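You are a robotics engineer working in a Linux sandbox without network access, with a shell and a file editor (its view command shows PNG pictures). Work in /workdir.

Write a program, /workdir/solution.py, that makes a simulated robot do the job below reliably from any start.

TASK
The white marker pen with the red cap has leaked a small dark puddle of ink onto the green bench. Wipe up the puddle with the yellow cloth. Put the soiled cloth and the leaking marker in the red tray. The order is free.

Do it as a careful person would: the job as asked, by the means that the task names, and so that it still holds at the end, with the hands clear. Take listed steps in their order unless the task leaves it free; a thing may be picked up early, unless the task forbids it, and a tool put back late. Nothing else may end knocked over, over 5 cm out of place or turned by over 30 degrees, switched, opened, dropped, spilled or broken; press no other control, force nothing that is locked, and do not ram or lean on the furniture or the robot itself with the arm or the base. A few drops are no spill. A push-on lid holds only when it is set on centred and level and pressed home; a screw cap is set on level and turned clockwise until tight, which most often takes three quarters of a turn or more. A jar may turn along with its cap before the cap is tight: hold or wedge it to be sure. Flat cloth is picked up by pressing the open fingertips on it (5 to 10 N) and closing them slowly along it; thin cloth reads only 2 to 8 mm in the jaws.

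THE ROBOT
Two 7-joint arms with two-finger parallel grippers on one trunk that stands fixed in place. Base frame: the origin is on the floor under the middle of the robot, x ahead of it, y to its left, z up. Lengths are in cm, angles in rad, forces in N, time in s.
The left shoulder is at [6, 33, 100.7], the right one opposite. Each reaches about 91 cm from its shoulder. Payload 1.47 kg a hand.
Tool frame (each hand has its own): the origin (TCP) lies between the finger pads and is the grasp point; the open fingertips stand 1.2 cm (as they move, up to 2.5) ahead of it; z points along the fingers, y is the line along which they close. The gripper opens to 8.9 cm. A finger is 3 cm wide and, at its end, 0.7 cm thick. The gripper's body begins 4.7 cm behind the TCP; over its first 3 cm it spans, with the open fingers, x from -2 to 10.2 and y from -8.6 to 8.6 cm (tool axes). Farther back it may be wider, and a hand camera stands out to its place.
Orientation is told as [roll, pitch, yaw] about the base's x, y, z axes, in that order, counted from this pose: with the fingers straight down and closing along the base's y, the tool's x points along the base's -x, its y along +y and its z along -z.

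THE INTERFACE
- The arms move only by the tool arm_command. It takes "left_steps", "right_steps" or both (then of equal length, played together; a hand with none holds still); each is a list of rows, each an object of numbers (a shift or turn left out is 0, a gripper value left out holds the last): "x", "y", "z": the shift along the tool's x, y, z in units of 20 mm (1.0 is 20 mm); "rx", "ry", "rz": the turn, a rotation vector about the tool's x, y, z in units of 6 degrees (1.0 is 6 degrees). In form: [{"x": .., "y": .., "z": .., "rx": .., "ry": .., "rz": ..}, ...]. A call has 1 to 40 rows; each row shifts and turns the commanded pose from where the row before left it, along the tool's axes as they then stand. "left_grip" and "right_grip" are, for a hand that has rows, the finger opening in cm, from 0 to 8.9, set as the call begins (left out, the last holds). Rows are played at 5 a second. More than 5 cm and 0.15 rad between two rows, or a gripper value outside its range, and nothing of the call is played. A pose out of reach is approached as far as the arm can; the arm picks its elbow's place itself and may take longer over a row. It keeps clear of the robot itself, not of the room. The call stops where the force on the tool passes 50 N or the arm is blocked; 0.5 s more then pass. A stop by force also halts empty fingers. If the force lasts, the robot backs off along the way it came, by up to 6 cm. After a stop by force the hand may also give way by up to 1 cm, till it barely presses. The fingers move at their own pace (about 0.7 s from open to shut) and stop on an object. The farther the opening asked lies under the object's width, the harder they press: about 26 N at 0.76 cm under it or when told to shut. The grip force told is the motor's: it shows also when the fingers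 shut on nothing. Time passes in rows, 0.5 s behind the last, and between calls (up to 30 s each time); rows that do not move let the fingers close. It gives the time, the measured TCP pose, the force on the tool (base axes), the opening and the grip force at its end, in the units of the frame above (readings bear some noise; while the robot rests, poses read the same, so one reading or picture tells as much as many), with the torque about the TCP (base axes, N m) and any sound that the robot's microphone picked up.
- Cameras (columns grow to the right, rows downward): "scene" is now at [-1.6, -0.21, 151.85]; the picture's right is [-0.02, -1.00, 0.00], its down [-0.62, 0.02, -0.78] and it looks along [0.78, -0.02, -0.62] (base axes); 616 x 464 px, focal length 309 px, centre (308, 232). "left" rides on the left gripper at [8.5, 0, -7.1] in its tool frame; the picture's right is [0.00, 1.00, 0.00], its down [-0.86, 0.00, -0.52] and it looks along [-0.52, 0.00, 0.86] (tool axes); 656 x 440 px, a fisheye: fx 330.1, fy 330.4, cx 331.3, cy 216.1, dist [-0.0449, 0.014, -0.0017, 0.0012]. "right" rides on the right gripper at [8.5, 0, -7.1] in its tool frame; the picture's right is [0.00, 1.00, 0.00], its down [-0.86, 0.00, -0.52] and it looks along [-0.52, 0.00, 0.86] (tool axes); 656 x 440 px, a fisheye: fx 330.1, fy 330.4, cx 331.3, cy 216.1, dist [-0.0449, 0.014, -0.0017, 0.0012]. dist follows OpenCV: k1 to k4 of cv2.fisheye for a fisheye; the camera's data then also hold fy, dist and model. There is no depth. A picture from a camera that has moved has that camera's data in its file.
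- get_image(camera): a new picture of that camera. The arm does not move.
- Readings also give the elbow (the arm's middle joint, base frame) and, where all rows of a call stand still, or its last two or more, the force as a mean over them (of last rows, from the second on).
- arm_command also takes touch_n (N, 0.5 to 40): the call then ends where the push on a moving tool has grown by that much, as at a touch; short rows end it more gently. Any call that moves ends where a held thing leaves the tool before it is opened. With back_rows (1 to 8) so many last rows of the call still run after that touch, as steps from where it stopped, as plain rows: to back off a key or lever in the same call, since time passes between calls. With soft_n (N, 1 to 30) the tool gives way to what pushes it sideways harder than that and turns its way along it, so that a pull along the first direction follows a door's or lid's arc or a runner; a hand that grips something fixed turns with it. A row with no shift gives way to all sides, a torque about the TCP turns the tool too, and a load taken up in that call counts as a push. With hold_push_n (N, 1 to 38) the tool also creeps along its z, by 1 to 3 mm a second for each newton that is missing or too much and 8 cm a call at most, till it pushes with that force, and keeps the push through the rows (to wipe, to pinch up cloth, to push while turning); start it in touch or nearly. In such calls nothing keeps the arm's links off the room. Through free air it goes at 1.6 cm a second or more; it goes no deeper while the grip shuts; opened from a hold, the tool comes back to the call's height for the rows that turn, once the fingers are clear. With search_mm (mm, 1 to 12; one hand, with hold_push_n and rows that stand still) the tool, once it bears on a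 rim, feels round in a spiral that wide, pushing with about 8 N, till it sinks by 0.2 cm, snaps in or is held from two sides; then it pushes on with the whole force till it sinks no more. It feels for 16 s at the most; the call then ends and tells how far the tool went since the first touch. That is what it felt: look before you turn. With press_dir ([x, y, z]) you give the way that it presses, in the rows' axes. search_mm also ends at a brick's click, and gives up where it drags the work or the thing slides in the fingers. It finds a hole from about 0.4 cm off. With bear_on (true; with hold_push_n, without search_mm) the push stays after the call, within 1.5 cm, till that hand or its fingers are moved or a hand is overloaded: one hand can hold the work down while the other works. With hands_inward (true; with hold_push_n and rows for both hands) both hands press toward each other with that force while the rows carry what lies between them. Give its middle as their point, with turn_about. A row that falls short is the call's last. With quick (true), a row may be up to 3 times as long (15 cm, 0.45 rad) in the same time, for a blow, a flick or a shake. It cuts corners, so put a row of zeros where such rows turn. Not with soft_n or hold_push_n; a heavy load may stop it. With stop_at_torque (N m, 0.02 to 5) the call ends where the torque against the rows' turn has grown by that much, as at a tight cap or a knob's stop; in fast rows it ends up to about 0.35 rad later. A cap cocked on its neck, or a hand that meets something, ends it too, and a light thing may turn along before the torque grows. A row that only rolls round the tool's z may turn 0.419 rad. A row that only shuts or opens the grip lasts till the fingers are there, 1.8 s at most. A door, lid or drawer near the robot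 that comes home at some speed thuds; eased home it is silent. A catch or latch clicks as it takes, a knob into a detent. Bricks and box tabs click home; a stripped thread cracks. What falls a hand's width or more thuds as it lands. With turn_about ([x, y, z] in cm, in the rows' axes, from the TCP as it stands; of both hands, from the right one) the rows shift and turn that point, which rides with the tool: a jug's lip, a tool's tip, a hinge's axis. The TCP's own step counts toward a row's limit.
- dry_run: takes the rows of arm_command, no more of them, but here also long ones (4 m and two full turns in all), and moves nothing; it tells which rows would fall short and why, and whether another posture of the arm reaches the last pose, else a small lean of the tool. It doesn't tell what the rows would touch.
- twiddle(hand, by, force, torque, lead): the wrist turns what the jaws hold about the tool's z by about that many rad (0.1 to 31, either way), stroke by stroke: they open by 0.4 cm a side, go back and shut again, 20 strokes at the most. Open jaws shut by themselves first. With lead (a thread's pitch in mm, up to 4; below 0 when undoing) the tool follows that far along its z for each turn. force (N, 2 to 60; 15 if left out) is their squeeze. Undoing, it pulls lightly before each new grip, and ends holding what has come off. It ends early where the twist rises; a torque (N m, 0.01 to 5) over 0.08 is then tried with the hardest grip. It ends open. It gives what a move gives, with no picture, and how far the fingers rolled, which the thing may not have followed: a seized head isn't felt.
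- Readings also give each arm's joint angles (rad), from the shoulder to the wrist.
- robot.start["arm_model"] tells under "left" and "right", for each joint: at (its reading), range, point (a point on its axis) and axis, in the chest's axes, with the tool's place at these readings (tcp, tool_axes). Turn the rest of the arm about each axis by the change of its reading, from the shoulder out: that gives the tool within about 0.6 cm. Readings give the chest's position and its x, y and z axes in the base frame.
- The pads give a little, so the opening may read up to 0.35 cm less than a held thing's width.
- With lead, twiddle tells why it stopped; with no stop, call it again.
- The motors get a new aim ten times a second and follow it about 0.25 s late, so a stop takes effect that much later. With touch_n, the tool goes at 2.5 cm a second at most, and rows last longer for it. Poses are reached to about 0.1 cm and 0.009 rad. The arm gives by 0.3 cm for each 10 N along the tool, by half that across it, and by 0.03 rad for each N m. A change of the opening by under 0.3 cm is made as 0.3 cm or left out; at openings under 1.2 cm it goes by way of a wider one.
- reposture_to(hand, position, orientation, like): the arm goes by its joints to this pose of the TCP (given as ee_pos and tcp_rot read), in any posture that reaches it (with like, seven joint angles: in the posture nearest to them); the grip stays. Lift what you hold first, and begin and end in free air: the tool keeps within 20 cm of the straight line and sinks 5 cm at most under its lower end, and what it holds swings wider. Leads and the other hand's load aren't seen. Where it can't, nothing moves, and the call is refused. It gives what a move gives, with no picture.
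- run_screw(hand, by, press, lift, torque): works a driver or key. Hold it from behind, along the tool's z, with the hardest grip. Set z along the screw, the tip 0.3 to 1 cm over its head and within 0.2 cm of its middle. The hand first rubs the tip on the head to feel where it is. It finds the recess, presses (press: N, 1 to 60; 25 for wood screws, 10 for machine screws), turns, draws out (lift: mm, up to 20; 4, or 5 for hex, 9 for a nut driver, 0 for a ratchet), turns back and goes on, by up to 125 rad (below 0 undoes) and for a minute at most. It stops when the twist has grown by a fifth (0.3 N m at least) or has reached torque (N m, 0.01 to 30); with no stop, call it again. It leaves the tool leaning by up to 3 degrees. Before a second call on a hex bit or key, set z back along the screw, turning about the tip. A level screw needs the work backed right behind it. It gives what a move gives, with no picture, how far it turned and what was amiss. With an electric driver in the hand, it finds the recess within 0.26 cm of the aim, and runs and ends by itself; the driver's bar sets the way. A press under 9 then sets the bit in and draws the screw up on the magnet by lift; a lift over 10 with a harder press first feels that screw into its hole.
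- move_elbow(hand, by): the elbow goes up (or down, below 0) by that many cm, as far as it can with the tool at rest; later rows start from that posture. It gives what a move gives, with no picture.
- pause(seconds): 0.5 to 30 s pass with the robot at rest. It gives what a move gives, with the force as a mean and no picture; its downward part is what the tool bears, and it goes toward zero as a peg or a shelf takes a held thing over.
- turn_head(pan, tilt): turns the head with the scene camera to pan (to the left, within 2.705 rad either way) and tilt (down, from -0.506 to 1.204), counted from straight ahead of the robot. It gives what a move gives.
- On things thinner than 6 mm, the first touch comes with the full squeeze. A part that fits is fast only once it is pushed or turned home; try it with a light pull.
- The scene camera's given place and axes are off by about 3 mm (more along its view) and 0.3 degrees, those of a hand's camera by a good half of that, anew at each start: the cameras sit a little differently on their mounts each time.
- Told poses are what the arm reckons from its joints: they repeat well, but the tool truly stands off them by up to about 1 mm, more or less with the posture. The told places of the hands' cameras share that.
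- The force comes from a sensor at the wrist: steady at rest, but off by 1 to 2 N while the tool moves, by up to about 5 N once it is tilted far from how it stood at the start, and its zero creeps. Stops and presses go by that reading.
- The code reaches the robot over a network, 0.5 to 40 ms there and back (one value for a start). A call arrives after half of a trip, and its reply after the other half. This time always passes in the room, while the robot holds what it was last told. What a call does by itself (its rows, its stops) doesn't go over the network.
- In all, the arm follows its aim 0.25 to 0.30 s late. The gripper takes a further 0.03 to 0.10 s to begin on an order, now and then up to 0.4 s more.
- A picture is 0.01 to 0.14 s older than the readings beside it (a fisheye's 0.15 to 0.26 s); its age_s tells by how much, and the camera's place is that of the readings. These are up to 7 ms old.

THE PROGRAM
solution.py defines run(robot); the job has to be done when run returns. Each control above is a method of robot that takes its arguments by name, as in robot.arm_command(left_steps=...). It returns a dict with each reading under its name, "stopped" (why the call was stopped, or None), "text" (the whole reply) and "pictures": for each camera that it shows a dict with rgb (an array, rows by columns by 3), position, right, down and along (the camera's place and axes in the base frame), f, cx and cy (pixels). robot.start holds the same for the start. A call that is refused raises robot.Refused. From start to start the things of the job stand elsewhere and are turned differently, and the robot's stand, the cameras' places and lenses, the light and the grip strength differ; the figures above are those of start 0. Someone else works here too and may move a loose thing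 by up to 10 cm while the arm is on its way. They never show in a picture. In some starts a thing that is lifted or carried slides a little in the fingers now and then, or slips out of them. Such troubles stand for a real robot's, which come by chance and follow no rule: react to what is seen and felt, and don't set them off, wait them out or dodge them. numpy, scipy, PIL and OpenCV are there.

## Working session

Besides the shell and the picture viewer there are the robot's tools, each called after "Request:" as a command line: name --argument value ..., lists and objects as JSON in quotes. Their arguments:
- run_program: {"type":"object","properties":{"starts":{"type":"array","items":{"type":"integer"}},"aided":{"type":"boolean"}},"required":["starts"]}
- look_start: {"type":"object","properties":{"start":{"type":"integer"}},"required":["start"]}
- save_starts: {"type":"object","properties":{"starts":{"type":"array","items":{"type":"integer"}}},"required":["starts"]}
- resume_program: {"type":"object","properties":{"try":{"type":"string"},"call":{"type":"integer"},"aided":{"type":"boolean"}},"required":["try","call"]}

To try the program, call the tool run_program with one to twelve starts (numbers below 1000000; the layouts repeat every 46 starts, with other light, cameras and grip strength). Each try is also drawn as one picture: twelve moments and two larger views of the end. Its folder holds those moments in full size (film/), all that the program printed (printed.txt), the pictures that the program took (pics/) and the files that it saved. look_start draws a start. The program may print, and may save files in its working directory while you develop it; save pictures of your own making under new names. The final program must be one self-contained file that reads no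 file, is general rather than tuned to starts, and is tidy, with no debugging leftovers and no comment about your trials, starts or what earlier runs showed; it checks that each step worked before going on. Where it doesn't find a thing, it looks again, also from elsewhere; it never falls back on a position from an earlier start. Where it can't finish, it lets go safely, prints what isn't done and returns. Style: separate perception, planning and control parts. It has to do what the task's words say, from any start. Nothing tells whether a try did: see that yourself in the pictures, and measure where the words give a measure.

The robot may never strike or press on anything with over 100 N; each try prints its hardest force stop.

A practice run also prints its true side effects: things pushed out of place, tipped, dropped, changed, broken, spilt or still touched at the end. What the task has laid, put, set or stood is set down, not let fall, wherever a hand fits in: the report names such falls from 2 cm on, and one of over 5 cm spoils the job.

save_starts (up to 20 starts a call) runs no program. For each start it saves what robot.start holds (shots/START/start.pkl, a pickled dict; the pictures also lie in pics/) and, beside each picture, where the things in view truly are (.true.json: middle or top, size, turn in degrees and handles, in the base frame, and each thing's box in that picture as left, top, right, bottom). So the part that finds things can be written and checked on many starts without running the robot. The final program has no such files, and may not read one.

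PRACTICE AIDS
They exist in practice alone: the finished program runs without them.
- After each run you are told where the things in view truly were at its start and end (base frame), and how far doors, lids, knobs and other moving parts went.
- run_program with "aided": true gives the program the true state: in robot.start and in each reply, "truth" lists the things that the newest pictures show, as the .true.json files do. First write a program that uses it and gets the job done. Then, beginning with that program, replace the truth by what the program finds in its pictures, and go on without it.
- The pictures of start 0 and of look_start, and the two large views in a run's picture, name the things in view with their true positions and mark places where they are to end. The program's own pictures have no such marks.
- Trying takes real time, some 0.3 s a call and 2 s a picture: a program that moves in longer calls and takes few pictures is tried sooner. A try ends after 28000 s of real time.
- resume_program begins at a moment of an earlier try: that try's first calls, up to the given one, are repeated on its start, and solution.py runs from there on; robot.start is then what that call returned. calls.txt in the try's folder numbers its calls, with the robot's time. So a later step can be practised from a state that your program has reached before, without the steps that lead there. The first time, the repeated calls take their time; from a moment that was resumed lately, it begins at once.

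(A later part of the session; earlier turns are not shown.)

Request:
run_program --starts '[0,9,18,3,4,13,22,7]' --aided true

```text
start 0: the program ran to its end; ended at 75 s after 47 calls; force stops 0; side effects: none; picture: runs/015_start0/film.png
truly, at the start (base frame, cm): cleaning cloth middle [61.8, 19.8, 76.1], its own corners [[51.7, 27.8, 76.1], [53.7, 10.2, 76.1], [71.3, 12.0, 76.1], [69.4, 29.6, 76.1]], 100% lying open; reject tray middle [75.0, -17.0, 78.7], turned 0.0 degrees; marker pen middle [68.7, -30.8, 76.9], turned -173.0 degrees; thumb screw middle [64.8, 0.5, 76.8], turned -10.0 degrees; thumb screw middle [67.2, 4.2, 76.8], turned 170.0 degrees; thumb screw middle [67.8, -1.0, 76.8], turned 60.0 degrees
truly, at the end (base frame, cm): 
stow_marker: the right hand missed the marker

start 9: the program ran to its end; ended at 93 s after 61 calls; force stops 0; side effects: none; picture: runs/015_start9/film.png
truly, at the start (base frame, cm): cleaning cloth middle [56.8, 19.8, 76.1], its own corners [[46.7, 27.8, 76.1], [48.7, 10.2, 76.1], [66.3, 12.0, 76.1], [64.4, 29.6, 76.1]], 100% lying open; reject tray middle [70.0, -17.0, 78.7], turned 0.0 degrees; marker pen middle [52.0, -32.0, 76.9], turned -20.0 degrees; lamp bracket middle [58.2, -48.1, 90.0], turned 85.0 degrees; lamp bracket middle [55.4, -49.9, 89.6], turned 83.0 degrees; lamp bracket middle [57.2, -45.6, 84.6], turned 112.0 degrees; lamp bracket middle [59.6, -45.7, 87.4], turned -99.0 degrees; lamp bracket middle [55.5, -48.9, 84.1], turned -45.0 degrees; lamp bracket middle [55.6, -46.2, 83.1], turned -26.0 degrees; lamp bracket middle [60.8, -46.9, 84.1], turned 6.0 degrees; lamp bracket middle [56.5, -53.4, 86.0], turned -24.0 degrees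; thumb screw middle [59.8, 0.5, 76.8], turned -10.0 degrees; lamp bracket middle [55.4, -53.8, 85.3], turned -117.0 degrees; lamp bracket middle [67.6, -43.4, 87.5], turned -123.0 degrees; thumb screw middle [62.2, 4.2, 76.8], turned 170.0 degrees; lamp bracket middle [58.3, -46.5, 79.9], turned 26.0 degrees
truly, at the end (base frame, cm):

start 18: the program ran to its end; ended at 95 s after 64 calls; force stops 0; side effects: none; picture: runs/015_start18/film.png
truly, at the start (base frame, cm): cleaning cloth middle [61.8, 24.8, 76.1], its own corners [[51.7, 32.8, 76.1], [53.7, 15.2, 76.1], [71.3, 17.0, 76.1], [69.4, 34.6, 76.1]], 100% lying open; reject tray middle [75.0, -12.0, 78.7], turned 0.0 degrees; marker pen middle [62.9, -30.1, 76.9], turned 19.0 degrees; lamp bracket middle [60.4, -44.9, 89.6], turned 83.0 degrees; lamp bracket middle [62.2, -40.6, 84.6], turned 112.0 degrees; lamp bracket middle [63.2, -43.1, 90.0], turned 85.0 degrees; lamp bracket middle [64.6, -40.7, 87.4], turned -99.0 degrees; lamp bracket middle [60.6, -41.2, 83.1], turned -26.0 degrees; lamp bracket middle [60.5, -43.9, 84.1], turned -45.0 degrees; lamp bracket middle [65.8, -41.9, 84.1], turned 6.0 degrees; lamp bracket middle [61.5, -48.4, 86.0], turned -24.0 degrees; lamp bracket middle [60.4, -48.8, 85.3], turned -117.0 degrees; lamp bracket middle [63.3, -41.5, 79.9], turned 26.0 degrees; lamp bracket middle [67.5, -39.6, 81.4], turned 176.0 degrees; lamp bracket middle [72.6, -38.4, 87.5], turned -123.0 degrees; lamp bracket middle [62.1, -43.1, 77.8], turned -88.0 degrees
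truly, at the end (base frame, cm):

start 3: the program ran to its end; ended at 93 s after 63 calls; force stops 0; side effects: none; picture: runs/015_start3/film.png
truly, at the start (base frame, cm): 
truly, at the end (base frame, cm):

start 4: the program ran to its end; ended at 87 s after 61 calls; force stops 0; side effects: bracket was pushed out of place; bracket was pushed out of place; picture: runs/015_start4/film.png
truly, at the start (base frame, cm): 
truly, at the end (base frame, cm):

start 13: the program ran to its end; ended at 93 s after 61 calls; force stops 0; side effects: none; picture: runs/015_start13/film.png
truly, at the start (base frame, cm): 
truly, at the end (base frame, cm):

start 22: the program ran to its end; ended at 381 s after 171 calls; force stops 0; side effects: none; picture: runs/015_start22/film.png
truly, at the start (base frame, cm): 
truly, at the end (base frame, cm): 
stow_marker: the marker does not come away from the wall

start 7: the program ran to its end; ended at 174 s after 109 calls; force stops 0; side effects: none; picture: runs/015_start7/film.png
truly, at the start (base frame, cm): cleaning cloth middle [66.8, 19.8, 76.1], its own corners [[56.7, 27.8, 76.1], [58.7, 10.2, 76.1], [76.3, 12.0, 76.1], [74.4, 29.6, 76.1]], 100% lying open; reject tray middle [78.5, -17.4, 78.7], turned 87.0 degrees; marker pen middle [59.7, -27.5, 76.9], turned 133.0 degrees; lamp bracket middle [65.4, -49.9, 89.6], turned 83.0 degrees; lamp bracket middle [68.2, -48.1, 90.0], turned 85.0 degrees; lamp bracket middle [67.2, -45.6, 84.6], turned 112.0 degrees; lamp bracket middle [65.5, -48.9, 84.1], turned -45.0 degrees
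truly, at the end (base frame, cm): cleaning cloth middle [66.8, 19.8, 76.1], its own corners [[56.7, 27.8, 76.1], [58.7, 10.2, 76.1], [76.3, 12.0, 76.1], [74.4, 29.6, 76.1]], 100% lying open; reject tray middle [71.3, -18.5, 78.7], turned 84.0 degrees; marker pen middle [70.2, -39.8, 76.8], turned -3.0 degrees; lamp bracket middle [68.2, -48.1, 90.0], turned 84.0 degrees; lamp bracket middle [69.6, -45.7, 87.4], turned -100.0 degrees; lamp bracket middle [67.2, -45.6, 84.6], turned 111.0 degrees; lamp bracket middle [77.6, -43.4, 87.5], turned -123.0 degrees; lamp bracket middle [78.9, -45.8, 88.6], turned -76.0 degrees; lamp bracket middle [65.4, -50.0, 89.6], turned 83.0 degrees; lamp bracket middle [70.8, -46.9, 84.0], turned 6.0 degrees; lamp bracket middle [76.1, -48.8, 86.2], turned -71.0 degrees; lamp bracket middle [65.6, -46.2, 83.1], turned -26.0 degrees; lamp bracket middle [78.8, -49.6, 86.5], turned -163.0 degrees; lamp bracket middle [74.3, -47.5, 84.7], turned -33.0 degrees; lamp bracket middle [66.5, -53.4, 86.0], turned -24.0 degrees; lamp bracket middle [65.5, -48.9, 84.1], turned -45.0 degrees
stow_marker: no clear way to the marker
stow_marker: no clear way to the marker
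stow_marker: no clear way to the marker
stow_marker: no clear way to the marker
stow_marker: no clear way to the marker
stow_marker: no clear way to the marker
stow_marker: no clear way to the marker
stow_marker: no clear way to the marker
```

```bash
cd /workdir; ls; wc -l src/*; cat dev/hook_marker.py; cat dev/short.py
```

```text
__pycache__
dev
keep
pics
runs
shots
solution.py
src
start0
v
   40 src/a_head.py
  343 src/b_perception.py
  402 src/c_planning.py
  161 src/d_control.py
  503 src/e_job.py
 1449 total


# ---- dev hook: first put the marker hard by a wall
import os,re as _re
_stow=Job.stow_marker
CASES=[('bin',3.1,0),('bin',1.9,0),('bin',0.9,0),('tray',1.5,0),('tray',0.5,0),('bin',1.5,25),('front',0.5,90),('bin',4.0,0)]
def _truth(self):
    l=self.rig.robot.get_image(camera='right')
    _p('TRUTH',[(t['name'],t.get('centre'),t.get('yaw')) for t in l.get('truth',[]) if 'marker' in t['name'] or 'tray' in t['name']] if isinstance(l.get('truth'),list) else str(l.get('truth'))[:300])
def _hooked(self):
    if not getattr(self,'_did',False):
        self._did=True
        arm=self.worker
        k=START_OF(self)%8
        wall,gap,deg=CASES[k]
        _p('HOOK',CASES[k])
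        marker,view=self.search('marker',self.see_marker,self.marker_place); self.marker_place=marker.centre
        held=self.pick_up_marker(view)
        room=self.room
        def place(g):
            if wall=='bin': c=self.tray.centre+(-9,-12); d=np.array([0,-1.]); f=lambda p:WORK_AREA.sample(room.bin_distance,p)
            elif wall=='tray': c=self.tray.centre+(-6,-17); d=np.array([0,1.]); f=self.tray.signed_distance
            else: c=self.tray.centre+(-20,-5); d=np.array([1.,0]); f=self.tray.signed_distance
            m=Marker(c,np.radians(deg))
            while f(m.along(np.linspace(-6.7,6.7,5))).min()>g: m=Marker(m.centre+0.05*d,m.angle)
            return m,d
        g0=max(gap,6.8 if wall=='bin' else 3.4)
        m,d=place(g0)
        pose=min(filter(None,(arm.reach.aim(at_height(m.centre,self.bench+.15),FINGERTIP,m.angle+f) for f in (0,np.pi))),key=lambda p:abs(p.yaw-arm.yaw))
        mid=pose.carry(held).mean(0)[:2]
        pose=pose.shifted(at_height(((m.centre-mid)@heading(m.angle))*heading(m.angle),0.0))
        self.travel(arm,pose.backed(5)); arm.feel(pose); arm.release(3.0); arm.move(arm.pose.backed(5),slack=1)
        if g0>gap:
            n=heading(m.angle+np.pi/2); n*=np.sign(n@d)
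            lean=n*np.radians(38)
            yaw=arm.yaw
            first=Pose.aimed(at_height(m.centre-2.6*n,self.bench+0.55),FINGERTIP,yaw,lean)
            arm.move(arm.pose.shifted(3*UP),opening=0.0,slack=1)
            arm.move(first.shifted(6*UP),slack=1); arm.feel(first)
            arm.feel(first.shifted(at_height((2.6-1.5)*n+(g0-gap)*d,0)),speed=0.15,force=3)
            arm.move(arm.pose.backed(5),slack=1)
        m,_=place(gap)
        self.marker_place=m.centre
        self.look_at(m.centre); _truth(self)
        _p('HOOK END')
    return _stow(self)
_hooked.__name__='stow_marker'
Job.stow_marker=_hooked
def _run(self):
    if self.persist(self.survey): self.persist(self.stow_marker)
Job.run=_run
import sys,re,glob
d=glob.glob('runs/'+sys.argv[1]+'*')[0]
t0=float(sys.argv[2]) if len(sys.argv)>2 else 0; t1=float(sys.argv[3]) if len(sys.argv)>3 else 1e9
t=0; last=''
for l in open(d+'/trace.txt'):
    m=re.match(r'([\d.]+) [lr] (\S+) \d* ?(\[.*?\]) (\[.*?\]) F (\[.*?\]) gap (\S+) j \[.*?\](.*)',l)
    if m: t=float(m.group(1))
    if not t0<=t<=t1: continue
    if m:
        rest=m.group(7).strip(); rest='TOUCH' if 'force on the tool' in rest else rest[:60]
        f=lambda s,n:','.join('%.*f'%(n,x) for x in eval(s))
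        print(t,'/'.join(m.group(2).split('/')[-2:]),f(m.group(3),1),'|',f(m.group(4),2),'|F',f(m.group(5),0),'g',m.group(6),rest)
    elif l!=last and 'find_tray None' not in l: print(re.sub(r' +',' ',l.rstrip())[:150])
    last=l
```

```bash
cd /workdir; cat src/a_head.py src/b_perception.py
```

```text
"""Wipe up the ink with the cloth; put the cloth and the marker in the red tray.

Perception flattens camera pictures onto level planes and finds the things by
colour and size. Planning chooses hand poses that are in reach and clear of the
containers. Control turns poses into arm rows. The job ties these together and
checks every step. Lengths are in cm, angles in rad, all in the base frame.
"""
from dataclasses import dataclass, replace
from itertools import combinations, product

import cv2
import numpy as np
from scipy import ndimage
from scipy.spatial.transform import Rotation

TRAY_LENGTH, TRAY_WIDTH, TRAY_HEIGHT = 22.0, 19.0, 5.5
TRAY_WALL, TRAY_FLOOR = 1.2, 0.3
BIN_HEIGHT, BIN_LIP, BIN_HEAP = 7.5, 2.0, 17.0
MARKER_LENGTH, MARKER_RADIUS = 13.5, 0.9
BARREL_LENGTH, BARREL_SHIFT = 7.7, 1.9
FINGERTIP = 2.45
UP = np.array([0.0, 0.0, 1.0])


def heading(angle):
    return np.array([np.cos(angle), np.sin(angle)])


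def bearing(vector):
    return float(np.arctan2(vector[1], vector[0]))


def at_height(xy, z):
    return np.array([xy[0], xy[1], z], float)


def distance(a, b):
    return float(np.linalg.norm(np.subtract(a, b)))


# ---------------------------------------------------------------- perception

class Grid:
    """A level raster whose columns run along x and whose rows run along y."""

    def __init__(self, centre, half, cell):
        self.cell = cell
        self.origin = np.subtract(centre, half).astype(float)
        columns, rows = (2 * np.broadcast_to(half, 2) / cell).astype(int) + 1
        self.shape = (rows, columns)
        self.xy = self.world(np.dstack(np.meshgrid(np.arange(columns), np.arange(rows))))

    def world(self, index):
        return self.origin + np.asarray(index, float) * self.cell

    def sample(self, layer, xy):
        index = np.moveaxis((np.asarray(xy) - self.origin) / self.cell, -1, 0)
        values = ndimage.map_coordinates(np.asarray(layer, np.float32), index[::-1].reshape(2, -1),
                                         order=1, mode='nearest')
        return values.reshape(index.shape[1:])

    def signed_distance(self, mask):
        """Distance to the mask's edge, negative inside it."""
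        def depth(area):
            return np.maximum(cv2.distanceTransform(area.astype(np.uint8), cv2.DIST_L2, 5) - 0.5, 0)
        return np.clip((depth(~mask) - depth(mask)) * self.cell, -99, 99)

    def grown(self, mask, by):
        return self.signed_distance(mask) <= by

    def area(self, mask):
        return float(np.count_nonzero(mask)) * self.cell ** 2

    def blobs(self, mask, least, most=np.inf):
        count, labels, stats, _ = cv2.connectedComponentsWithStats(mask.astype(np.uint8))
        areas = stats[:, cv2.CC_STAT_AREA] * self.cell ** 2
        return [labels == i for i in range(1, count) if least <= areas[i] <= most]


WORK_AREA = Grid((58.0, 0.0), (46.0, 66.0), 0.25)


class Colours:
    """Colour classes of a picture."""

    def __init__(self, rgb, seen):
        red, green, blue = np.moveaxis(rgb.astype(np.float32), -1, 0)
        hue, saturation, value = np.moveaxis(cv2.cvtColor(rgb, cv2.COLOR_RGB2HSV), -1, 0)
        self.seen = seen
        self.value = value
        self.greenness = green - red
        self.green = (green - red > np.maximum(8, 0.09 * green)) & (blue < 1.08 * green)
        self.red = ((hue <= 8) | (hue >= 172)) & (saturation > 100) & (value > 40)
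        self.blue = (hue > 98) & (hue < 112) & (saturation > 130) & (value > 30)
        self.yellow = (hue >= 16) & (hue <= 32) & (saturation > 85) & (value > 60)
        self.bright_yellow = self.yellow & (hue >= 19) & (saturation > 135)
        self.white = (saturation < 75) & (value > 90) & (green - red < 0.05 * green)
        self.dark = seen & (value < 45) & ~self.green & ~self.red & ~self.blue


class View:
    """A picture with the place and lens of its camera."""

    def __init__(self, picture):
        self.camera = picture
        self.rgb = cv2.GaussianBlur(np.ascontiguousarray(picture['rgb'], np.uint8), (0, 0), 0.7)
        self.position = np.array(picture['position'], float)
        self.axes = np.array([picture['right'], picture['down'], picture['along']], float)

    def project(self, points):
        camera = self.camera
        x, y, z = np.moveaxis((points - self.position) @ self.axes.T, -1, 0)
        radius = np.hypot(x, y) + 1e-9
        angle = np.arctan2(radius, z)
        if camera.get('model') == 'fisheye':
            bent = angle * np.polyval([*camera['dist'][::-1], 1.0], angle ** 2)
        else:
            bent = np.tan(np.minimum(angle, 1.2))
        column = camera['cx'] + camera['f'] * bent * x / radius
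        row = camera['cy'] + camera.get('fy', camera['f']) * bent * y / radius
        column[angle > 1.03] = -9
        return column.astype(np.float32), row.astype(np.float32)

    def colours_at(self, points):
        column, row = self.project(points)
        rows, columns = self.rgb.shape[:2]
        seen = (column >= 0) & (column <= columns - 1) & (row >= 0) & (row <= rows - 1)
        rgb = cv2.remap(self.rgb, column, row, cv2.INTER_LINEAR)
        rgb[~seen] = 0
        return Colours(rgb, seen)

    def flatten(self, grid, z):
        """The picture as it falls on the level plane at height z."""
        return self.colours_at(np.dstack([grid.xy, np.full(grid.shape, z)]))


@dataclass
class Tray:
    centre: np.ndarray
    angle: float

    def signed_distance(self, xy):
        """Distance to the rim's outer edge, negative inside it."""
        axes = np.array([heading(self.angle), heading(self.angle + np.pi / 2)])
        beyond = np.abs((xy - self.centre) @ axes.T) - (TRAY_LENGTH / 2, TRAY_WIDTH / 2)
        return np.linalg.norm(np.maximum(beyond, 0), axis=-1) + np.minimum(beyond.max(-1), 0)

    def kept_off(self, xy, gap):
        """The points, moved outwards where they are nearer to the rim than the gap."""
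        slope = [self.signed_distance(xy + step) - self.signed_distance(xy - step) for step in 0.5 * np.eye(2)]
        return xy + (np.maximum(0.0, gap - self.signed_distance(xy)) * slope).T


@dataclass
class Marker:
    centre: np.ndarray
    angle: float

    def along(self, offsets):
        """Points on the axis; the cap lies at positive offsets."""
        return self.centre + np.multiply.outer(offsets, heading(self.angle))

    def axis(self, z):
        """Points from end to end of the marker, at this height."""
        return np.array([at_height(xy, z) for xy in self.along(np.linspace(-0.5, 0.5, 7) * MARKER_LENGTH)])


@dataclass
class Patch:
    """Something flat on the bench, as the points that it covers."""
    points: np.ndarray
    cell: float

    @property
    def centre(self):
        return self.points.mean(0)

    @property
    def area(self):
        return len(self.points) * self.cell ** 2

    def mask(self, grid):
        index = np.rint((self.points - grid.origin) / grid.cell).astype(int)
        index = index[((index >= 0) & (index < grid.shape[::-1])).all(1)]
        mask = np.zeros(grid.shape, bool)
        mask[index[:, 1], index[:, 0]] = True
        return grid.grown(mask, self.cell / 2)


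def convex_fill(mask):
    filled = np.zeros(mask.shape, np.uint8)
    if mask.any():
        cv2.fillConvexPoly(filled, cv2.convexHull(cv2.findNonZero(mask.astype(np.uint8))), 1)
    return filled > 0


def find_bench_height(views):
    """The height at which the views agree best on where the bench is bare."""
    def agreement(grid, z):
        flats = [view.flatten(grid, z) for view in views]
        same = differing = 0
        for a, b in combinations(flats, 2):
            same += np.count_nonzero(a.bright_yellow & b.bright_yellow)
            differing += np.count_nonzero(a.bright_yellow & b.green | a.green & b.bright_yellow)
        return same / (same + differing + 30 / grid.cell ** 2)

    coarse = Grid((58.0, 0.0), (46.0, 66.0), 1.0)
    rough = max(np.arange(55.0, 96.0, 1.5), key=lambda z: agreement(coarse, z))
    fine = Grid((58.0, 0.0), (46.0, 66.0), 0.4)
    height = max(rough + np.arange(-1.5, 1.6, 0.25), key=lambda z: agreement(fine, z))
    return float(height) if agreement(fine, height) > 0.5 else None


def find_tray(views, bench, known=None):
    """Fits the rim's rectangle to what is red both at rim height and at the bench.

    A known tray is kept unless the views clearly speak for another place.
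    """
    grid = WORK_AREA
    red, bare = np.zeros(grid.shape, bool), np.zeros(grid.shape, bool)
    for view in views:
        rim, foot = view.flatten(grid, bench + TRAY_HEIGHT), view.flatten(grid, bench)
        red |= rim.red & grid.grown(foot.red, 1.0)
        bare |= rim.green | grid.grown(foot.green, -1.0)
    blobs = grid.blobs(red & ~bare, 40)
    if not blobs:
        return None
    evidence = np.where(bare, -1.0, red).astype(np.float32)
    middle = grid.xy[max(blobs, key=np.count_nonzero)].mean(0)
    local = Grid((0.0, 0.0), 24.0, 0.25)
    box = (int(TRAY_LENGTH / local.cell) + 1, int(TRAY_WIDTH / local.cell) + 1)

    def fit(angle):
        axes = np.array([heading(angle), heading(angle + np.pi / 2)])
        score = cv2.blur(grid.sample(evidence, middle + local.xy @ axes), box, borderType=cv2.BORDER_CONSTANT)
        return Tray(middle + local.xy[score >= score.max() - 0.002].mean(0) @ axes, angle)

    def support(tray):
        return float(evidence[tray.signed_distance(grid.xy) < 0].mean())

    rough = max(map(fit, np.radians(np.arange(0, 180, 6))), key=support)
    tray = max(map(fit, rough.angle + np.radians(np.arange(-4, 5))), key=support)
    if support(tray) < 0.42:
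        return None
    return known if known and support(known) > support(tray) - 0.07 else tray


def find_bins(view, bench, seen_from):
    """The footprint of the blue bins on WORK_AREA, with the part hidden behind the wall that faces seen_from."""
    def silhouette(z):
        blue = view.flatten(WORK_AREA, z).blue
        return convex_fill(np.any(WORK_AREA.blobs(blue, 12) or [blue & False], axis=0))

    seen = silhouette(bench + BIN_HEIGHT) & WORK_AREA.grown(silhouette(bench), BIN_LIP)
    if not seen.any():
        return seen
    towards = WORK_AREA.xy[seen] - seen_from
    behind = 12 * heading(bearing(towards[np.linalg.norm(towards, axis=1).argmin()]))
    return convex_fill(seen | ndimage.shift(seen, behind[::-1] / WORK_AREA.cell, order=0))


def find_marker(view, z, tray=None):
    """A white barrel whose axis lies at height z, with a red cap at one end."""
    flat = view.flatten(WORK_AREA, z)
    found = []
    for blob in WORK_AREA.blobs(flat.white, 4, 24):
        grid = Grid(WORK_AREA.xy[blob].mean(0), 11.0, 0.1)
        found.append(measure_marker(grid, view.flatten(grid, z), tray))
    found = [pair for pair in found if pair]
    return max(found, key=lambda pair: pair[0])[1] if found else None


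def measure_marker(grid, flat, tray):
    """Score and pose of the white blob in the middle of the grid, if it is the marker."""
    middle = grid.xy.mean((0, 1))
    blobs = grid.blobs(ndimage.binary_fill_holes(flat.white), 4, 24)
    if not blobs:
        return None
    points = min((grid.xy[blob] for blob in blobs), key=lambda p: distance(p.mean(0), middle))
    centre = points.mean(0)
    spread, axes = np.linalg.eigh(np.cov(points.T))
    width, length = np.sqrt(12 * spread)
    if not (5.5 < length < 9.5 and 1.0 < width < 2.7):
        return None
    across, along = axes.T

    def share(layer, lengthwise, sideways):
        spots = [centre + a * along + b * across for a, b in product(lengthwise, sideways)]
        return float(grid.sample(layer, np.array(spots)).mean())

    def cap_likeness(side):
        stretch = side * (length / 2 + np.linspace(1.2, 3.8, 8))
        return share(flat.red, stretch, (-0.3, 0, 0.3)), share(flat.red, stretch, (-1.8, 1.8))

    side = max((1, -1), key=lambda s: np.dot(cap_likeness(s), (1, -0.6)))
    cap, red_beside_cap = cap_likeness(side)
    in_tray = tray is not None and tray.signed_distance(centre) < -2.0
    red_beside_barrel = share(flat.red, np.linspace(-3, 3, 7), (-1.6, 1.6))
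    if cap < 0.6 or (not in_tray and max(red_beside_cap, red_beside_barrel) > 0.55):
        return None
    shift = 0.0 if in_tray else BARREL_SHIFT
    return cap - 0.2 * abs(length - BARREL_LENGTH), Marker(centre + side * along * shift, bearing(side * along))


def find_marker_shift(view, ends):
    """How far the marker lies, towards its cap, from where these two ends are expected."""
    axis = (ends[1] - ends[0]) / distance(*ends)
    offsets = np.arange(-14.0, 14.0, 0.1)
    strip = view.colours_at(ends.mean(0) + offsets[None, :, None] * axis)

    def agreement(shift):
        barrel = np.abs(offsets - shift + BARREL_SHIFT) < BARREL_LENGTH / 2
        return np.count_nonzero(strip.seen & (strip.white == barrel)) - 2 * abs(shift)
    return float(max(np.arange(-8.0, 8.1, 0.25), key=agreement))


def find_cloth(view, z):
    """The largest piece of yellow that is cloth-sized."""
    flat = view.flatten(WORK_AREA, z)
    blobs = [blob for blob in WORK_AREA.blobs(flat.yellow, 30, 600) if flat.bright_yellow[blob].mean() > 0.4]
    if not blobs:
        return None
    return Patch(WORK_AREA.xy[max(blobs, key=np.count_nonzero)], WORK_AREA.cell)


def islands(flat, least, most):
    """The blobs on WORK_AREA that have green all round them."""
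    enclosed = ndimage.binary_fill_holes(flat.green) & ~flat.green
    return [ndimage.binary_fill_holes(blob) for blob in WORK_AREA.blobs(enclosed, least, most)]


def find_blots(view, bench):
    """Compact, partly black islands that have the size of a puddle."""
    flat = view.flatten(WORK_AREA, bench)
    coloured = flat.red | flat.blue | flat.bright_yellow
    return [blob for blob in islands(flat, 5, 32)
            if flat.dark[blob].mean() > 0.15 and coloured[blob].mean() < 0.1
            and WORK_AREA.signed_distance(blob).min() < -1.15]


def find_puddle(views, bench):
    """The blot that two views show in the same place, as only a flat one does."""
    best, puddle = 0.62, None
    for first, second in combinations([find_blots(view, bench) for view in views], 2):
        for a, b in product(first, second):
            overlap = np.count_nonzero(a & b) / np.count_nonzero(a | b)
            if overlap > best:
                best, puddle = overlap, Patch(WORK_AREA.xy[a | b], WORK_AREA.cell)
    return puddle


def find_bare_bench(views, bench):
    """Where on WORK_AREA some view shows only bench or cloth."""
    flats = [view.flatten(WORK_AREA, bench) for view in views]
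    bare = np.any([flat.green | flat.bright_yellow for flat in flats], axis=0)
    return ~np.any(WORK_AREA.blobs(~bare, 1.5), axis=0)


def find_loose_things(views, bench):
    """Where on WORK_AREA any view shows a small island that is darker than a glint."""
    loose = np.zeros(WORK_AREA.shape, bool)
    for view in views:
        flat = view.flatten(WORK_AREA, bench)
        for blob in islands(flat, 1.5, 40):
            around = ndimage.binary_dilation(blob, iterations=3) & ~blob
            if np.percentile(flat.value[blob], 35) < 0.9 * np.median(flat.value[around]):
                loose |= blob
    return loose


def find_ink(view, bench, puddle):
    """The ink that is left about the puddle's place; None if that place is hidden."""
    grid = Grid(puddle.centre, 7.0, 0.08)
    flat = view.flatten(grid, bench)
    place = puddle.mask(grid)
    hidden = grid.grown(flat.yellow | flat.red | ~flat.seen, 0.6)
    if hidden[place].mean() > 0.05:
        return None
    surroundings = cv2.medianBlur(np.ascontiguousarray(flat.value), 31)
    ink = grid.grown(place, 1.5) & ~hidden & (flat.dark | (flat.value < 0.72 * surroundings))
    return Patch(grid.xy[ink], grid.cell)
```

```bash
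cd /workdir; cat src/c_planning.py
```

```text
# ------------------------------------------------------------------ planning

FINGERS_DOWN = np.diag([-1.0, 1.0, -1.0])
HAND_CAMERA = np.array([8.5, 0.0, -7.1])
ROLLING_OPENING, MARKER_OPENING, CLOTH_OPENING, FULL_OPENING = 1.5, 3.0, 6.0, 8.9
LOOK, STANDOFF, RUN_UP = 24.0, 13.0, 13.0


@dataclass
class Pose:
    """The TCP's place, the hand's unwrapped yaw, and the way and angle that the fingers lean."""
    position: np.ndarray
    yaw: float
    lean: np.ndarray

    def __post_init__(self):
        tilt = Rotation.from_rotvec([self.lean[1], -self.lean[0], 0.0])
        self.axes = (tilt * Rotation.from_rotvec(self.yaw * UP)).as_matrix() @ FINGERS_DOWN

    @classmethod
    def from_axes(cls, position, axes, near_yaw=0.0):
        lean = heading(bearing(axes[:, 2])) * np.arccos(np.clip(-axes[2, 2], -1, 1))
        upright = Rotation.from_rotvec([-lean[1], lean[0], 0.0]).as_matrix() @ axes
        turn = (bearing(-upright[:, 0]) - near_yaw + np.pi) % (2 * np.pi) - np.pi
        return cls(np.array(position, float), near_yaw + turn, lean)

    @classmethod
    def aimed(cls, point, ahead, yaw, lean):
        """The pose that has the point so far ahead of the TCP."""
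        return cls(np.array(point, float), yaw, lean).backed(ahead)

    @property
    def tip(self):
        return self.position + FINGERTIP * self.axes[:, 2]

    def shifted(self, by):
        return replace(self, position=self.position + by)

    def backed(self, by):
        return self.shifted(-by * self.axes[:, 2])

    def backed_to(self, z):
        """Backed out along the fingers until the TCP is no lower than z."""
        return self.backed(max(0.0, z - self.position[2]) / -self.axes[2, 2])

    def towards(self, other, part):
        return Pose(self.position + part * (other.position - self.position),
                    self.yaw + part * (other.yaw - self.yaw), self.lean + part * (other.lean - self.lean))

    def carry(self, points):
        """Points of the tool frame in the base frame."""
        return points @ self.axes.T + self.position


class Reach:
    """What one arm can get to, judged by its wrist's place and its last joint's range."""

    def __init__(self, side, start):
        model = start['arm_model'][side]
        shoulder, _, _, elbow, wrist = np.array(model['point'])[:5]
        along, _, ahead = (model['tcp'] - wrist) @ np.array(model['tool_axes']).T
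        self.outward = 1.0 if side == 'left' else -1.0
        self.shoulder = shoulder + start['chest position']
        self.span = distance(shoulder, elbow) + distance(elbow, wrist) - 1.8
        self.hand_length = abs(ahead)
        self.wrist_offset = np.sqrt(distance(model['tcp'], wrist) ** 2 - ahead ** 2)

    def bearing_of(self, point):
        return bearing(point[:2] - self.shoulder[:2])

    def flange(self, pose):
        return pose.position - self.hand_length * pose.axes[:, 2] - self.shoulder

    def stretch(self, pose):
        """The least distance from the shoulder to the wrist."""
        flange = self.flange(pose)
        lengthwise = flange @ pose.axes[:, 2]
        return np.hypot(lengthwise, np.sqrt(max(flange @ flange - lengthwise ** 2, 0.0)) - self.wrist_offset)

    def admit(self, pose):
        """The pose with its yaw wound into the last joint's range, or None if out of reach."""
        towards = bearing(self.flange(pose))
        turn = self.outward * (pose.yaw - towards) % (2 * np.pi)
        if not (24 < self.stretch(pose) < self.span and 0.25 < turn < 5.4):
            return None
        return replace(pose, yaw=towards + self.outward * turn)

    def drawn_in(self, pose):
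        """The pose moved level towards the shoulder as far as it takes to be in reach."""
        inward = at_height(-heading(self.bearing_of(pose.position)), 0.0)
        poses = (pose.shifted(by * inward) for by in np.arange(0.0, 15.0, 0.5))
        return next((near for near in poses if self.stretch(near) < self.span), pose)

    def aim(self, point, ahead, yaw, least_lean=0.0):
        """The most upright pose in reach that has the point so far ahead of the TCP."""
        outward = heading(self.bearing_of(point))
        poses = (self.admit(Pose.aimed(point, ahead, yaw, outward * lean))
                 for lean in np.arange(least_lean, 0.9, 0.04))
        return next((pose for pose in poses if pose), None)

    def easy_yaw(self, point):
        """A yaw at which the camera looks away from the shoulder."""
        return self.bearing_of(point) + 0.5 * self.outward

    def high_pose(self, ahead, aside):
        place = self.shoulder + (ahead, aside * self.outward, 8.0)
        return Pose(place, self.easy_yaw(place), np.zeros(2))

    def parking(self):
        return self.high_pose(20.0, 28.0)

    def ready(self):
        return self.high_pose(44.0, -8.0)

    def plain_posture(self, pose):
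        """Rough joint angles for the pose with the shoulder facing it and the elbow up."""
        towards = self.bearing_of(pose.position)
        return [-self.outward * towards, 0.1, 0.0, 1.6, 0.0, 1.5, self.outward * (pose.yaw - towards) - np.pi]


def hand_outline(opening):
    """Points on the hand's surface, in the tool frame."""
    finger = [(0.7, FINGERTIP), (1.4, 1.6), (1.5, 0.0), (1.5, -1.5)]
    linkage = [(2.1, -2.3), (3.1, -3.1), (4.1, -3.8), (5.1, -4.4), (4.4, -6.0)]
    points = [(x, side * (opening / 2 + y), z) for side in (-1, 1)
              for part, xs in ((finger, (-1.6, 0, 1.6)), (linkage, (-1.2, 1.2))) for x in xs for y, z in part]
    points += product((-2.4, 2.4), (-5.3, -2.5, 0, 2.5, 5.3), (-4.7,))
    points += product((-3.2, 0, 3.2), (-5.3, 0, 5.3), (-8.0, -11.5, -15.0, -20.0))
    points += product((-5.6,), (-1.6, 1.6), (-8.5, -12.0))
    points += product((7.0, 10.3), (-1.7, 1.7), (-5.8, -9.5))
    return np.array(points)


class Room:
    """The bench, the tray's walls and the bins with their heaps, as things to keep clear of."""

    def __init__(self, bench, tray, bins):
        self.bench, self.tray = bench, tray
        self.bin_distance = WORK_AREA.signed_distance(bins)

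    def gaps(self, points, in_tray=False):
        """How far each point is from the containers, for a hand inside or outside the tray."""
        xy, height = points[..., :2], points[..., 2] - self.bench
        to_bin, to_rim = WORK_AREA.sample(self.bin_distance, xy), self.tray.signed_distance(xy)
        to_wall = -to_rim - TRAY_WALL if in_tray else to_rim
        solids = ((to_wall, TRAY_HEIGHT), (to_bin, BIN_HEIGHT), (to_bin + 1.2, BIN_HEAP))
        return np.min([np.maximum(beside, height - top) for beside, top in solids], axis=0)

    def in_tray(self, point):
        return self.tray.signed_distance(point[:2]) < -TRAY_WALL

    def floor_under(self, point):
        return self.bench + TRAY_FLOOR * self.in_tray(point)

    def clearance(self, poses, outline):
        """The least gap to the containers, and of the hand's body to the bench."""
        points = np.array([pose.carry(outline) for pose in poses])
        body = points[:, outline[:, 2] < -3.0, 2]
        return min(self.gaps(points, self.in_tray(poses[0].tip)).min(), body.min() - self.bench)

    def approach_clearance(self, pose, outline):
        return self.clearance([pose.backed(by) for by in (0, 1.5, 3, 5, 8, 12, 16, 20)], outline)


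@dataclass
class Approach:
    """Where the hand comes down at the marker; with a stroke it is to roll the marker, not to take it."""
    pose: Pose
    opening: float
    stroke: np.ndarray = None


def cheapest(options, penalty):
    """Of (cost, choice) pairs, the choice with the least cost plus penalty."""
    best, least = None, np.inf
    for cost, choice in sorted(options, key=lambda option: option[0]):
        if cost >= least:
            break
        total = cost + penalty(choice)
        if total < least:
            best, least = choice, total
    return best


def crowding(clearance):
    return np.inf if clearance < -0.4 else max(0.0, 1.5 - clearance) + 8 * max(0.0, 0.5 - clearance)


def plan_look(reach, room, point, yaw_now):
    """A pose above the point from which no container hides it."""
    yaws = [yaw_now] + [reach.easy_yaw(point) + reach.outward * turn for turn in np.arange(0.0, 4.6, 0.5)]
    poses = filter(None, (reach.aim(point, LOOK, yaw) for yaw in yaws))

    def penalty(pose):
        gaps = room.gaps(np.linspace(point + 2 * UP, pose.carry(HAND_CAMERA), 30), room.in_tray(point))
        return max(0.0, min(gaps[0], 2.5) - gaps.min())
    return cheapest([(0.1 * rank, pose) for rank, pose in enumerate(poses)], penalty)


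def plan_marker_grasp(reach, room, marker, yaw_now, blocked):
    """Fingers across the marker, leaning a little from what stands next to it, and unlike the blocked tries."""
    outline = hand_outline(MARKER_OPENING)
    floor = room.floor_under(marker.centre)
    axis = at_height(heading(marker.angle), 0.0)
    options = []
    for flip, roll, pitch in product((0, np.pi), np.radians(np.arange(-21, 22, 3)), np.radians(np.arange(-30, 31, 10))):
        turn = Rotation.from_rotvec(roll * axis) * Rotation.from_euler('yz', [pitch, marker.angle + flip])
        axes = turn.as_matrix() @ FINGERS_DOWN
        for offset in np.arange(-4.0, 4.1, 1.0):
            pose = Pose.from_axes(at_height(marker.along(offset), floor + MARKER_RADIUS), axes)
            pose = reach.admit(pose.backed((pose.carry(outline)[:, 2].min() - floor) / axes[2, 2]))
            if pose:
                cost = 3.5 * abs(roll) + 3 * abs(pitch) + 0.2 * abs(offset) + 0.08 * abs(pose.yaw - yaw_now)
                cost += 2 * sum(distance(pose.backed(8).position, old.backed(8).position) < 1.2 for old in blocked)
                options.append((cost, pose))
    margin = 0.4 + 0.3 * len(blocked)

    def penalty(pose):
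        clearance = room.approach_clearance(pose, outline)
        return np.inf if clearance < min(margin, 1.3) else crowding(clearance)

    pose = cheapest(options, penalty)
    return pose and Approach(pose, MARKER_OPENING)


def plan_rolling(reach, room, marker, yaw_now):
    """Fingertips on top of the marker, and the stroke that rolls it away from the nearest wall."""
    outline = hand_outline(ROLLING_OPENING)
    z = room.floor_under(marker.centre) + MARKER_RADIUS
    across = [heading(marker.angle + side * np.pi / 2) for side in (1, -1)]
    away = max(across, key=lambda way: room.gaps(marker.axis(z) + at_height(3 * way, 0.0)).mean())
    options = []
    for flip, lean, pitch in product((0, np.pi), np.radians(np.arange(0, 37, 4)), np.radians(np.arange(-24, 25, 8))):
        above = Pose.aimed(at_height(marker.centre, z), FINGERTIP + MARKER_RADIUS, bearing(away) + flip,
                           pitch * heading(marker.angle) - lean * away)
        for overreach in np.arange(-0.6, 1.0, 0.3):
            pose = reach.admit(above.shifted(overreach * np.cos(flip) * above.axes[:, 0]))
            if pose:
                cost = 2 * lean + 4 * abs(pitch) - 3 * overreach + 0.08 * abs(pose.yaw - yaw_now)
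                options.append((cost, Approach(pose, ROLLING_OPENING, (1 + np.cos(lean)) * (overreach + 1.1) * away)))
    return cheapest(options, lambda approach: crowding(room.approach_clearance(approach.pose, outline)))


def plan_marker_placing(reach, room, held, yaw_now):
    """The marker level on the tray's floor, to one side so that the cloth has room.

    held gives points on the marker's axis in the tool frame, from end to end.
    """
    tray, outline = room.tray, hand_outline(MARKER_OPENING)
    axis = (held[-1] - held[0]) / distance(held[-1], held[0])
    below = np.array([0.0, 0.0, 1.0]) - axis[2] * axis
    below /= np.linalg.norm(below)
    in_hand = np.array([axis, np.cross(below, axis), below])
    options = []
    for quarter, aside, roll in product(range(4), np.arange(-4.5, 4.6, 1.5), np.radians(np.arange(-24, 25, 4))):
        angle = tray.angle + quarter * np.pi / 2
        level = at_height(heading(angle), 0.0)
        on_floor = np.array([level, np.cross(-UP, level), -UP]).T
        axes = Rotation.from_rotvec(roll * level).as_matrix() @ on_floor @ in_hand
        middle = at_height(tray.centre + aside * heading(angle + np.pi / 2),
                           room.bench + TRAY_FLOOR + MARKER_RADIUS + 0.25)
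        pose = reach.admit(Pose.from_axes(middle - axes @ held.mean(0), axes))
        if pose:
            pose = pose.shifted(UP * max(0.0, room.bench + TRAY_FLOOR + 0.1 - pose.carry(outline)[:, 2].min()))
            cost = 3 * abs(roll) + 0.3 * (4.5 - abs(aside)) + 0.2 * abs(pose.yaw - yaw_now) + 0.4 * (quarter % 2)
            options.append((cost, pose))

    def penalty(pose):
        if not reach.admit(pose.shifted(7 * UP)):
            return np.inf
        return crowding(room.clearance([pose, pose.shifted(3 * UP)], np.vstack([outline, held])) - 0.6)
    return cheapest(options, penalty)


def plan_low_route(reach, room, start, end, held):
    """Raised poses through which hand and marker pass clear, as low as they can be."""
    outline = np.vstack([hand_outline(2 * MARKER_RADIUS), held])
    for height in (7.5, 10.0, 13.0, 16.0, BIN_HEAP + 3):
        first, last = (reach.drawn_in(pose.backed_to(pose.position[2] + room.bench + height - lowest))
                       for pose, lowest in ((start, start.carry(held)[:, 2].min()), (end, end.carry(held)[:, 2].min())))
        unturned = reach.drawn_in(replace(first, position=last.position))
        enough = min(1.2, room.clearance([first], outline) - 0.1)
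        for route in ([first, last], [first, unturned, last]):
            way = [a.towards(b, part) for a, b in zip(route, route[1:]) for part in np.linspace(0, 1, 25)]
            if room.clearance(way, outline) > enough:
                return route
    return [first, last]


def plan_pinch(reach, room, cloth, loose_distance, yaw_now):
    """Both fingertips flat on the cloth near its middle, and on nothing that lies under it."""
    grid = Grid(cloth.centre, 18.0, cloth.cell)
    depth = -grid.signed_distance(cloth.mask(grid))
    spots = grid.xy[::6, ::6][depth[::6, ::6] > min(2.5, 0.6 * depth.max())]
    outline = hand_outline(CLOTH_OPENING)
    options = []
    for spot, turn in product(spots, np.radians(np.arange(0, 360, 30))):
        yaw = reach.bearing_of(spot) + turn
        cost = 0.25 * distance(spot, cloth.centre) + max(0.0, 6.0 - float(WORK_AREA.sample(loose_distance, spot)))
        options.append((cost + 0.1 * abs(np.sin(turn)), (spot, yaw)))

    def pose_for(spot, yaw):
        outward = heading(yaw) * np.sign(heading(yaw) @ (spot - reach.shoulder[:2]))
        for lean in np.arange(0.0, 0.68, 0.06):
            tip = at_height(spot, room.floor_under(spot) + 1.5 * np.sin(lean))
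            pose = reach.admit(Pose.aimed(tip, FINGERTIP, yaw, outward * lean))
            if pose:
                return pose
        return None

    def penalty(choice):
        pose = pose_for(*choice)
        if not pose:
            return np.inf
        clearance = room.approach_clearance(pose, outline)
        return 3 * np.linalg.norm(pose.lean) + 0.05 * abs(pose.yaw - yaw_now) + crowding(clearance - 0.5)

    choice = cheapest(options, penalty)
    return pose_for(*choice) if choice else None


def plan_run_up(reach, room, target, bare_distance, loose_distance, yaw_now):
    """The pose beside the ink from which the cloth, broadside on, has the freest way to slide over it."""
    options = []
    for angle, side in product(np.radians(np.arange(0, 360, 6)), (-1, 1)):
        lane = target + np.multiply.outer(np.linspace(-RUN_UP - 3, 3, 14), heading(angle))
        tight = np.maximum(0, 7 - WORK_AREA.sample(bare_distance, lane)) ** 2
        risky = np.maximum(0, 10 - WORK_AREA.sample(loose_distance, lane)) ** 2
        options.append((tight.mean() + 2 * risky.mean(), (angle, angle + side * np.pi / 2)))

    def pose_for(angle, yaw):
        far_side = target + 3 * heading(reach.bearing_of(target))
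        over = reach.aim(at_height(far_side, room.bench), FINGERTIP, yaw)
        beside = at_height(target - RUN_UP * heading(angle), room.bench)
        return over and reach.aim(beside, FINGERTIP, yaw, np.linalg.norm(over.lean))

    def penalty(choice):
        pose = pose_for(*choice)
        if not pose:
            return np.inf
        run = at_height(target - pose.tip[:2], 0.0)
        clearance = room.clearance([pose.shifted(part * run) for part in (0, 0.5, 1)], hand_outline(0.3))
        return 3 * np.linalg.norm(pose.lean) + 0.2 * abs(pose.yaw - yaw_now) + crowding(clearance - 0.5)

    choice = cheapest(options, penalty)
    return pose_for(*choice) if choice else None


def plan_strokes(start, target, tray):
    """From the run-up across the ink, then to and fro and in circles over it, clear of the tray."""
    ahead = (target - start) / distance(target, start)
    axes = np.array([ahead, (-ahead[1], ahead[0])])
    strokes = [(2.5, 0.0), (-3.0, 1.2), (2.5, 1.2), (-3.0, -1.2), (2.5, -1.2)]
    circles = [1.8 * heading(angle) for angle in np.arange(0, 6 * np.pi, np.pi / 6)]
    return tray.kept_off(target + np.array(strokes + circles + [(-4.0, 0.0)]) @ axes, 2.6)


def plan_cloth_placing(reach, room, spot, yaw_now):
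    """Fingertips just over the tray's floor, with the cloth's folds along the tray."""
    tip = at_height(spot, room.bench + TRAY_FLOOR + 2.0)
    poses = [(turn, reach.aim(tip, FINGERTIP, room.tray.angle + turn)) for turn in np.arange(8) * np.pi / 4]
    options = [(abs(np.sin(turn)) + 0.2 * abs(pose.yaw - yaw_now), pose) for turn, pose in poses if pose]
    return cheapest(options, lambda pose: crowding(room.clearance([pose], hand_outline(CLOTH_OPENING)) - 0.6))


def plan_tray_push(reach, room, points, gap, home, loose_distance, yaw_now):
    """First and last pose of a push on a wall, short or homewards, that takes the tray so far from the points."""
    tray, outline = room.tray, hand_outline(FULL_OPENING)
    taken = (loose_distance < 0) | (room.bin_distance < 0)
    taken = WORK_AREA.xy[taken & (tray.signed_distance(WORK_AREA.xy) > 0)]
    options = []
    for quarter, flip in product(range(4), (0, np.pi)):
        angle = tray.angle + quarter * np.pi / 2
        shifts = np.multiply.outer(np.arange(1.0, 12.1, 0.5), heading(angle))
        shift = next((by for by in shifts if tray.signed_distance(points - by).min() > gap), None)
        if shift is None:
            continue
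        wall = tray.centre - heading(angle) * (TRAY_WIDTH if quarter % 2 else TRAY_LENGTH) / 2
        last = reach.aim(at_height(wall + shift - 1.4 * heading(angle), room.bench + 3.0), FINGERTIP, angle + flip)
        if last:
            swept = np.count_nonzero(tray.signed_distance(taken - shift) < -TRAY_WALL) * WORK_AREA.cell ** 2
            out_of_place = min(np.linalg.norm(shift), distance(tray.centre + shift, home))
            cost = out_of_place + 0.3 * np.linalg.norm(shift) + 0.3 * swept + 0.2 * abs(last.yaw - yaw_now)
            options.append((cost, (last.shifted(at_height(-shift - 1.8 * heading(angle), 0.0)), last)))
    return cheapest(options, lambda poses: crowding(room.approach_clearance(poses[0], outline)))


def plan_free_spot(reaches, room, bare_distance, near, room_needed):
    """A bare place near the given one that all these arms get to with little lean."""
    spots, free = WORK_AREA.xy[::6, ::6].reshape(-1, 2), bare_distance[::6, ::6].ravel()
    options = [(0.1 * distance(spot, near) + max(0.0, room_needed - width), spot)
               for spot, width in zip(spots, free) if width > room_needed / 2]

    def penalty(spot):
        poses = [reach.aim(at_height(spot, room.bench), FINGERTIP, reach.easy_yaw(spot)) for reach in reaches]
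        if not all(poses):
            return np.inf
        clearance = room.clearance(poses, hand_outline(MARKER_OPENING))
        return 8 * max(np.linalg.norm(pose.lean) for pose in poses) + crowding(clearance - 1.0)
    return cheapest(options, penalty)
```

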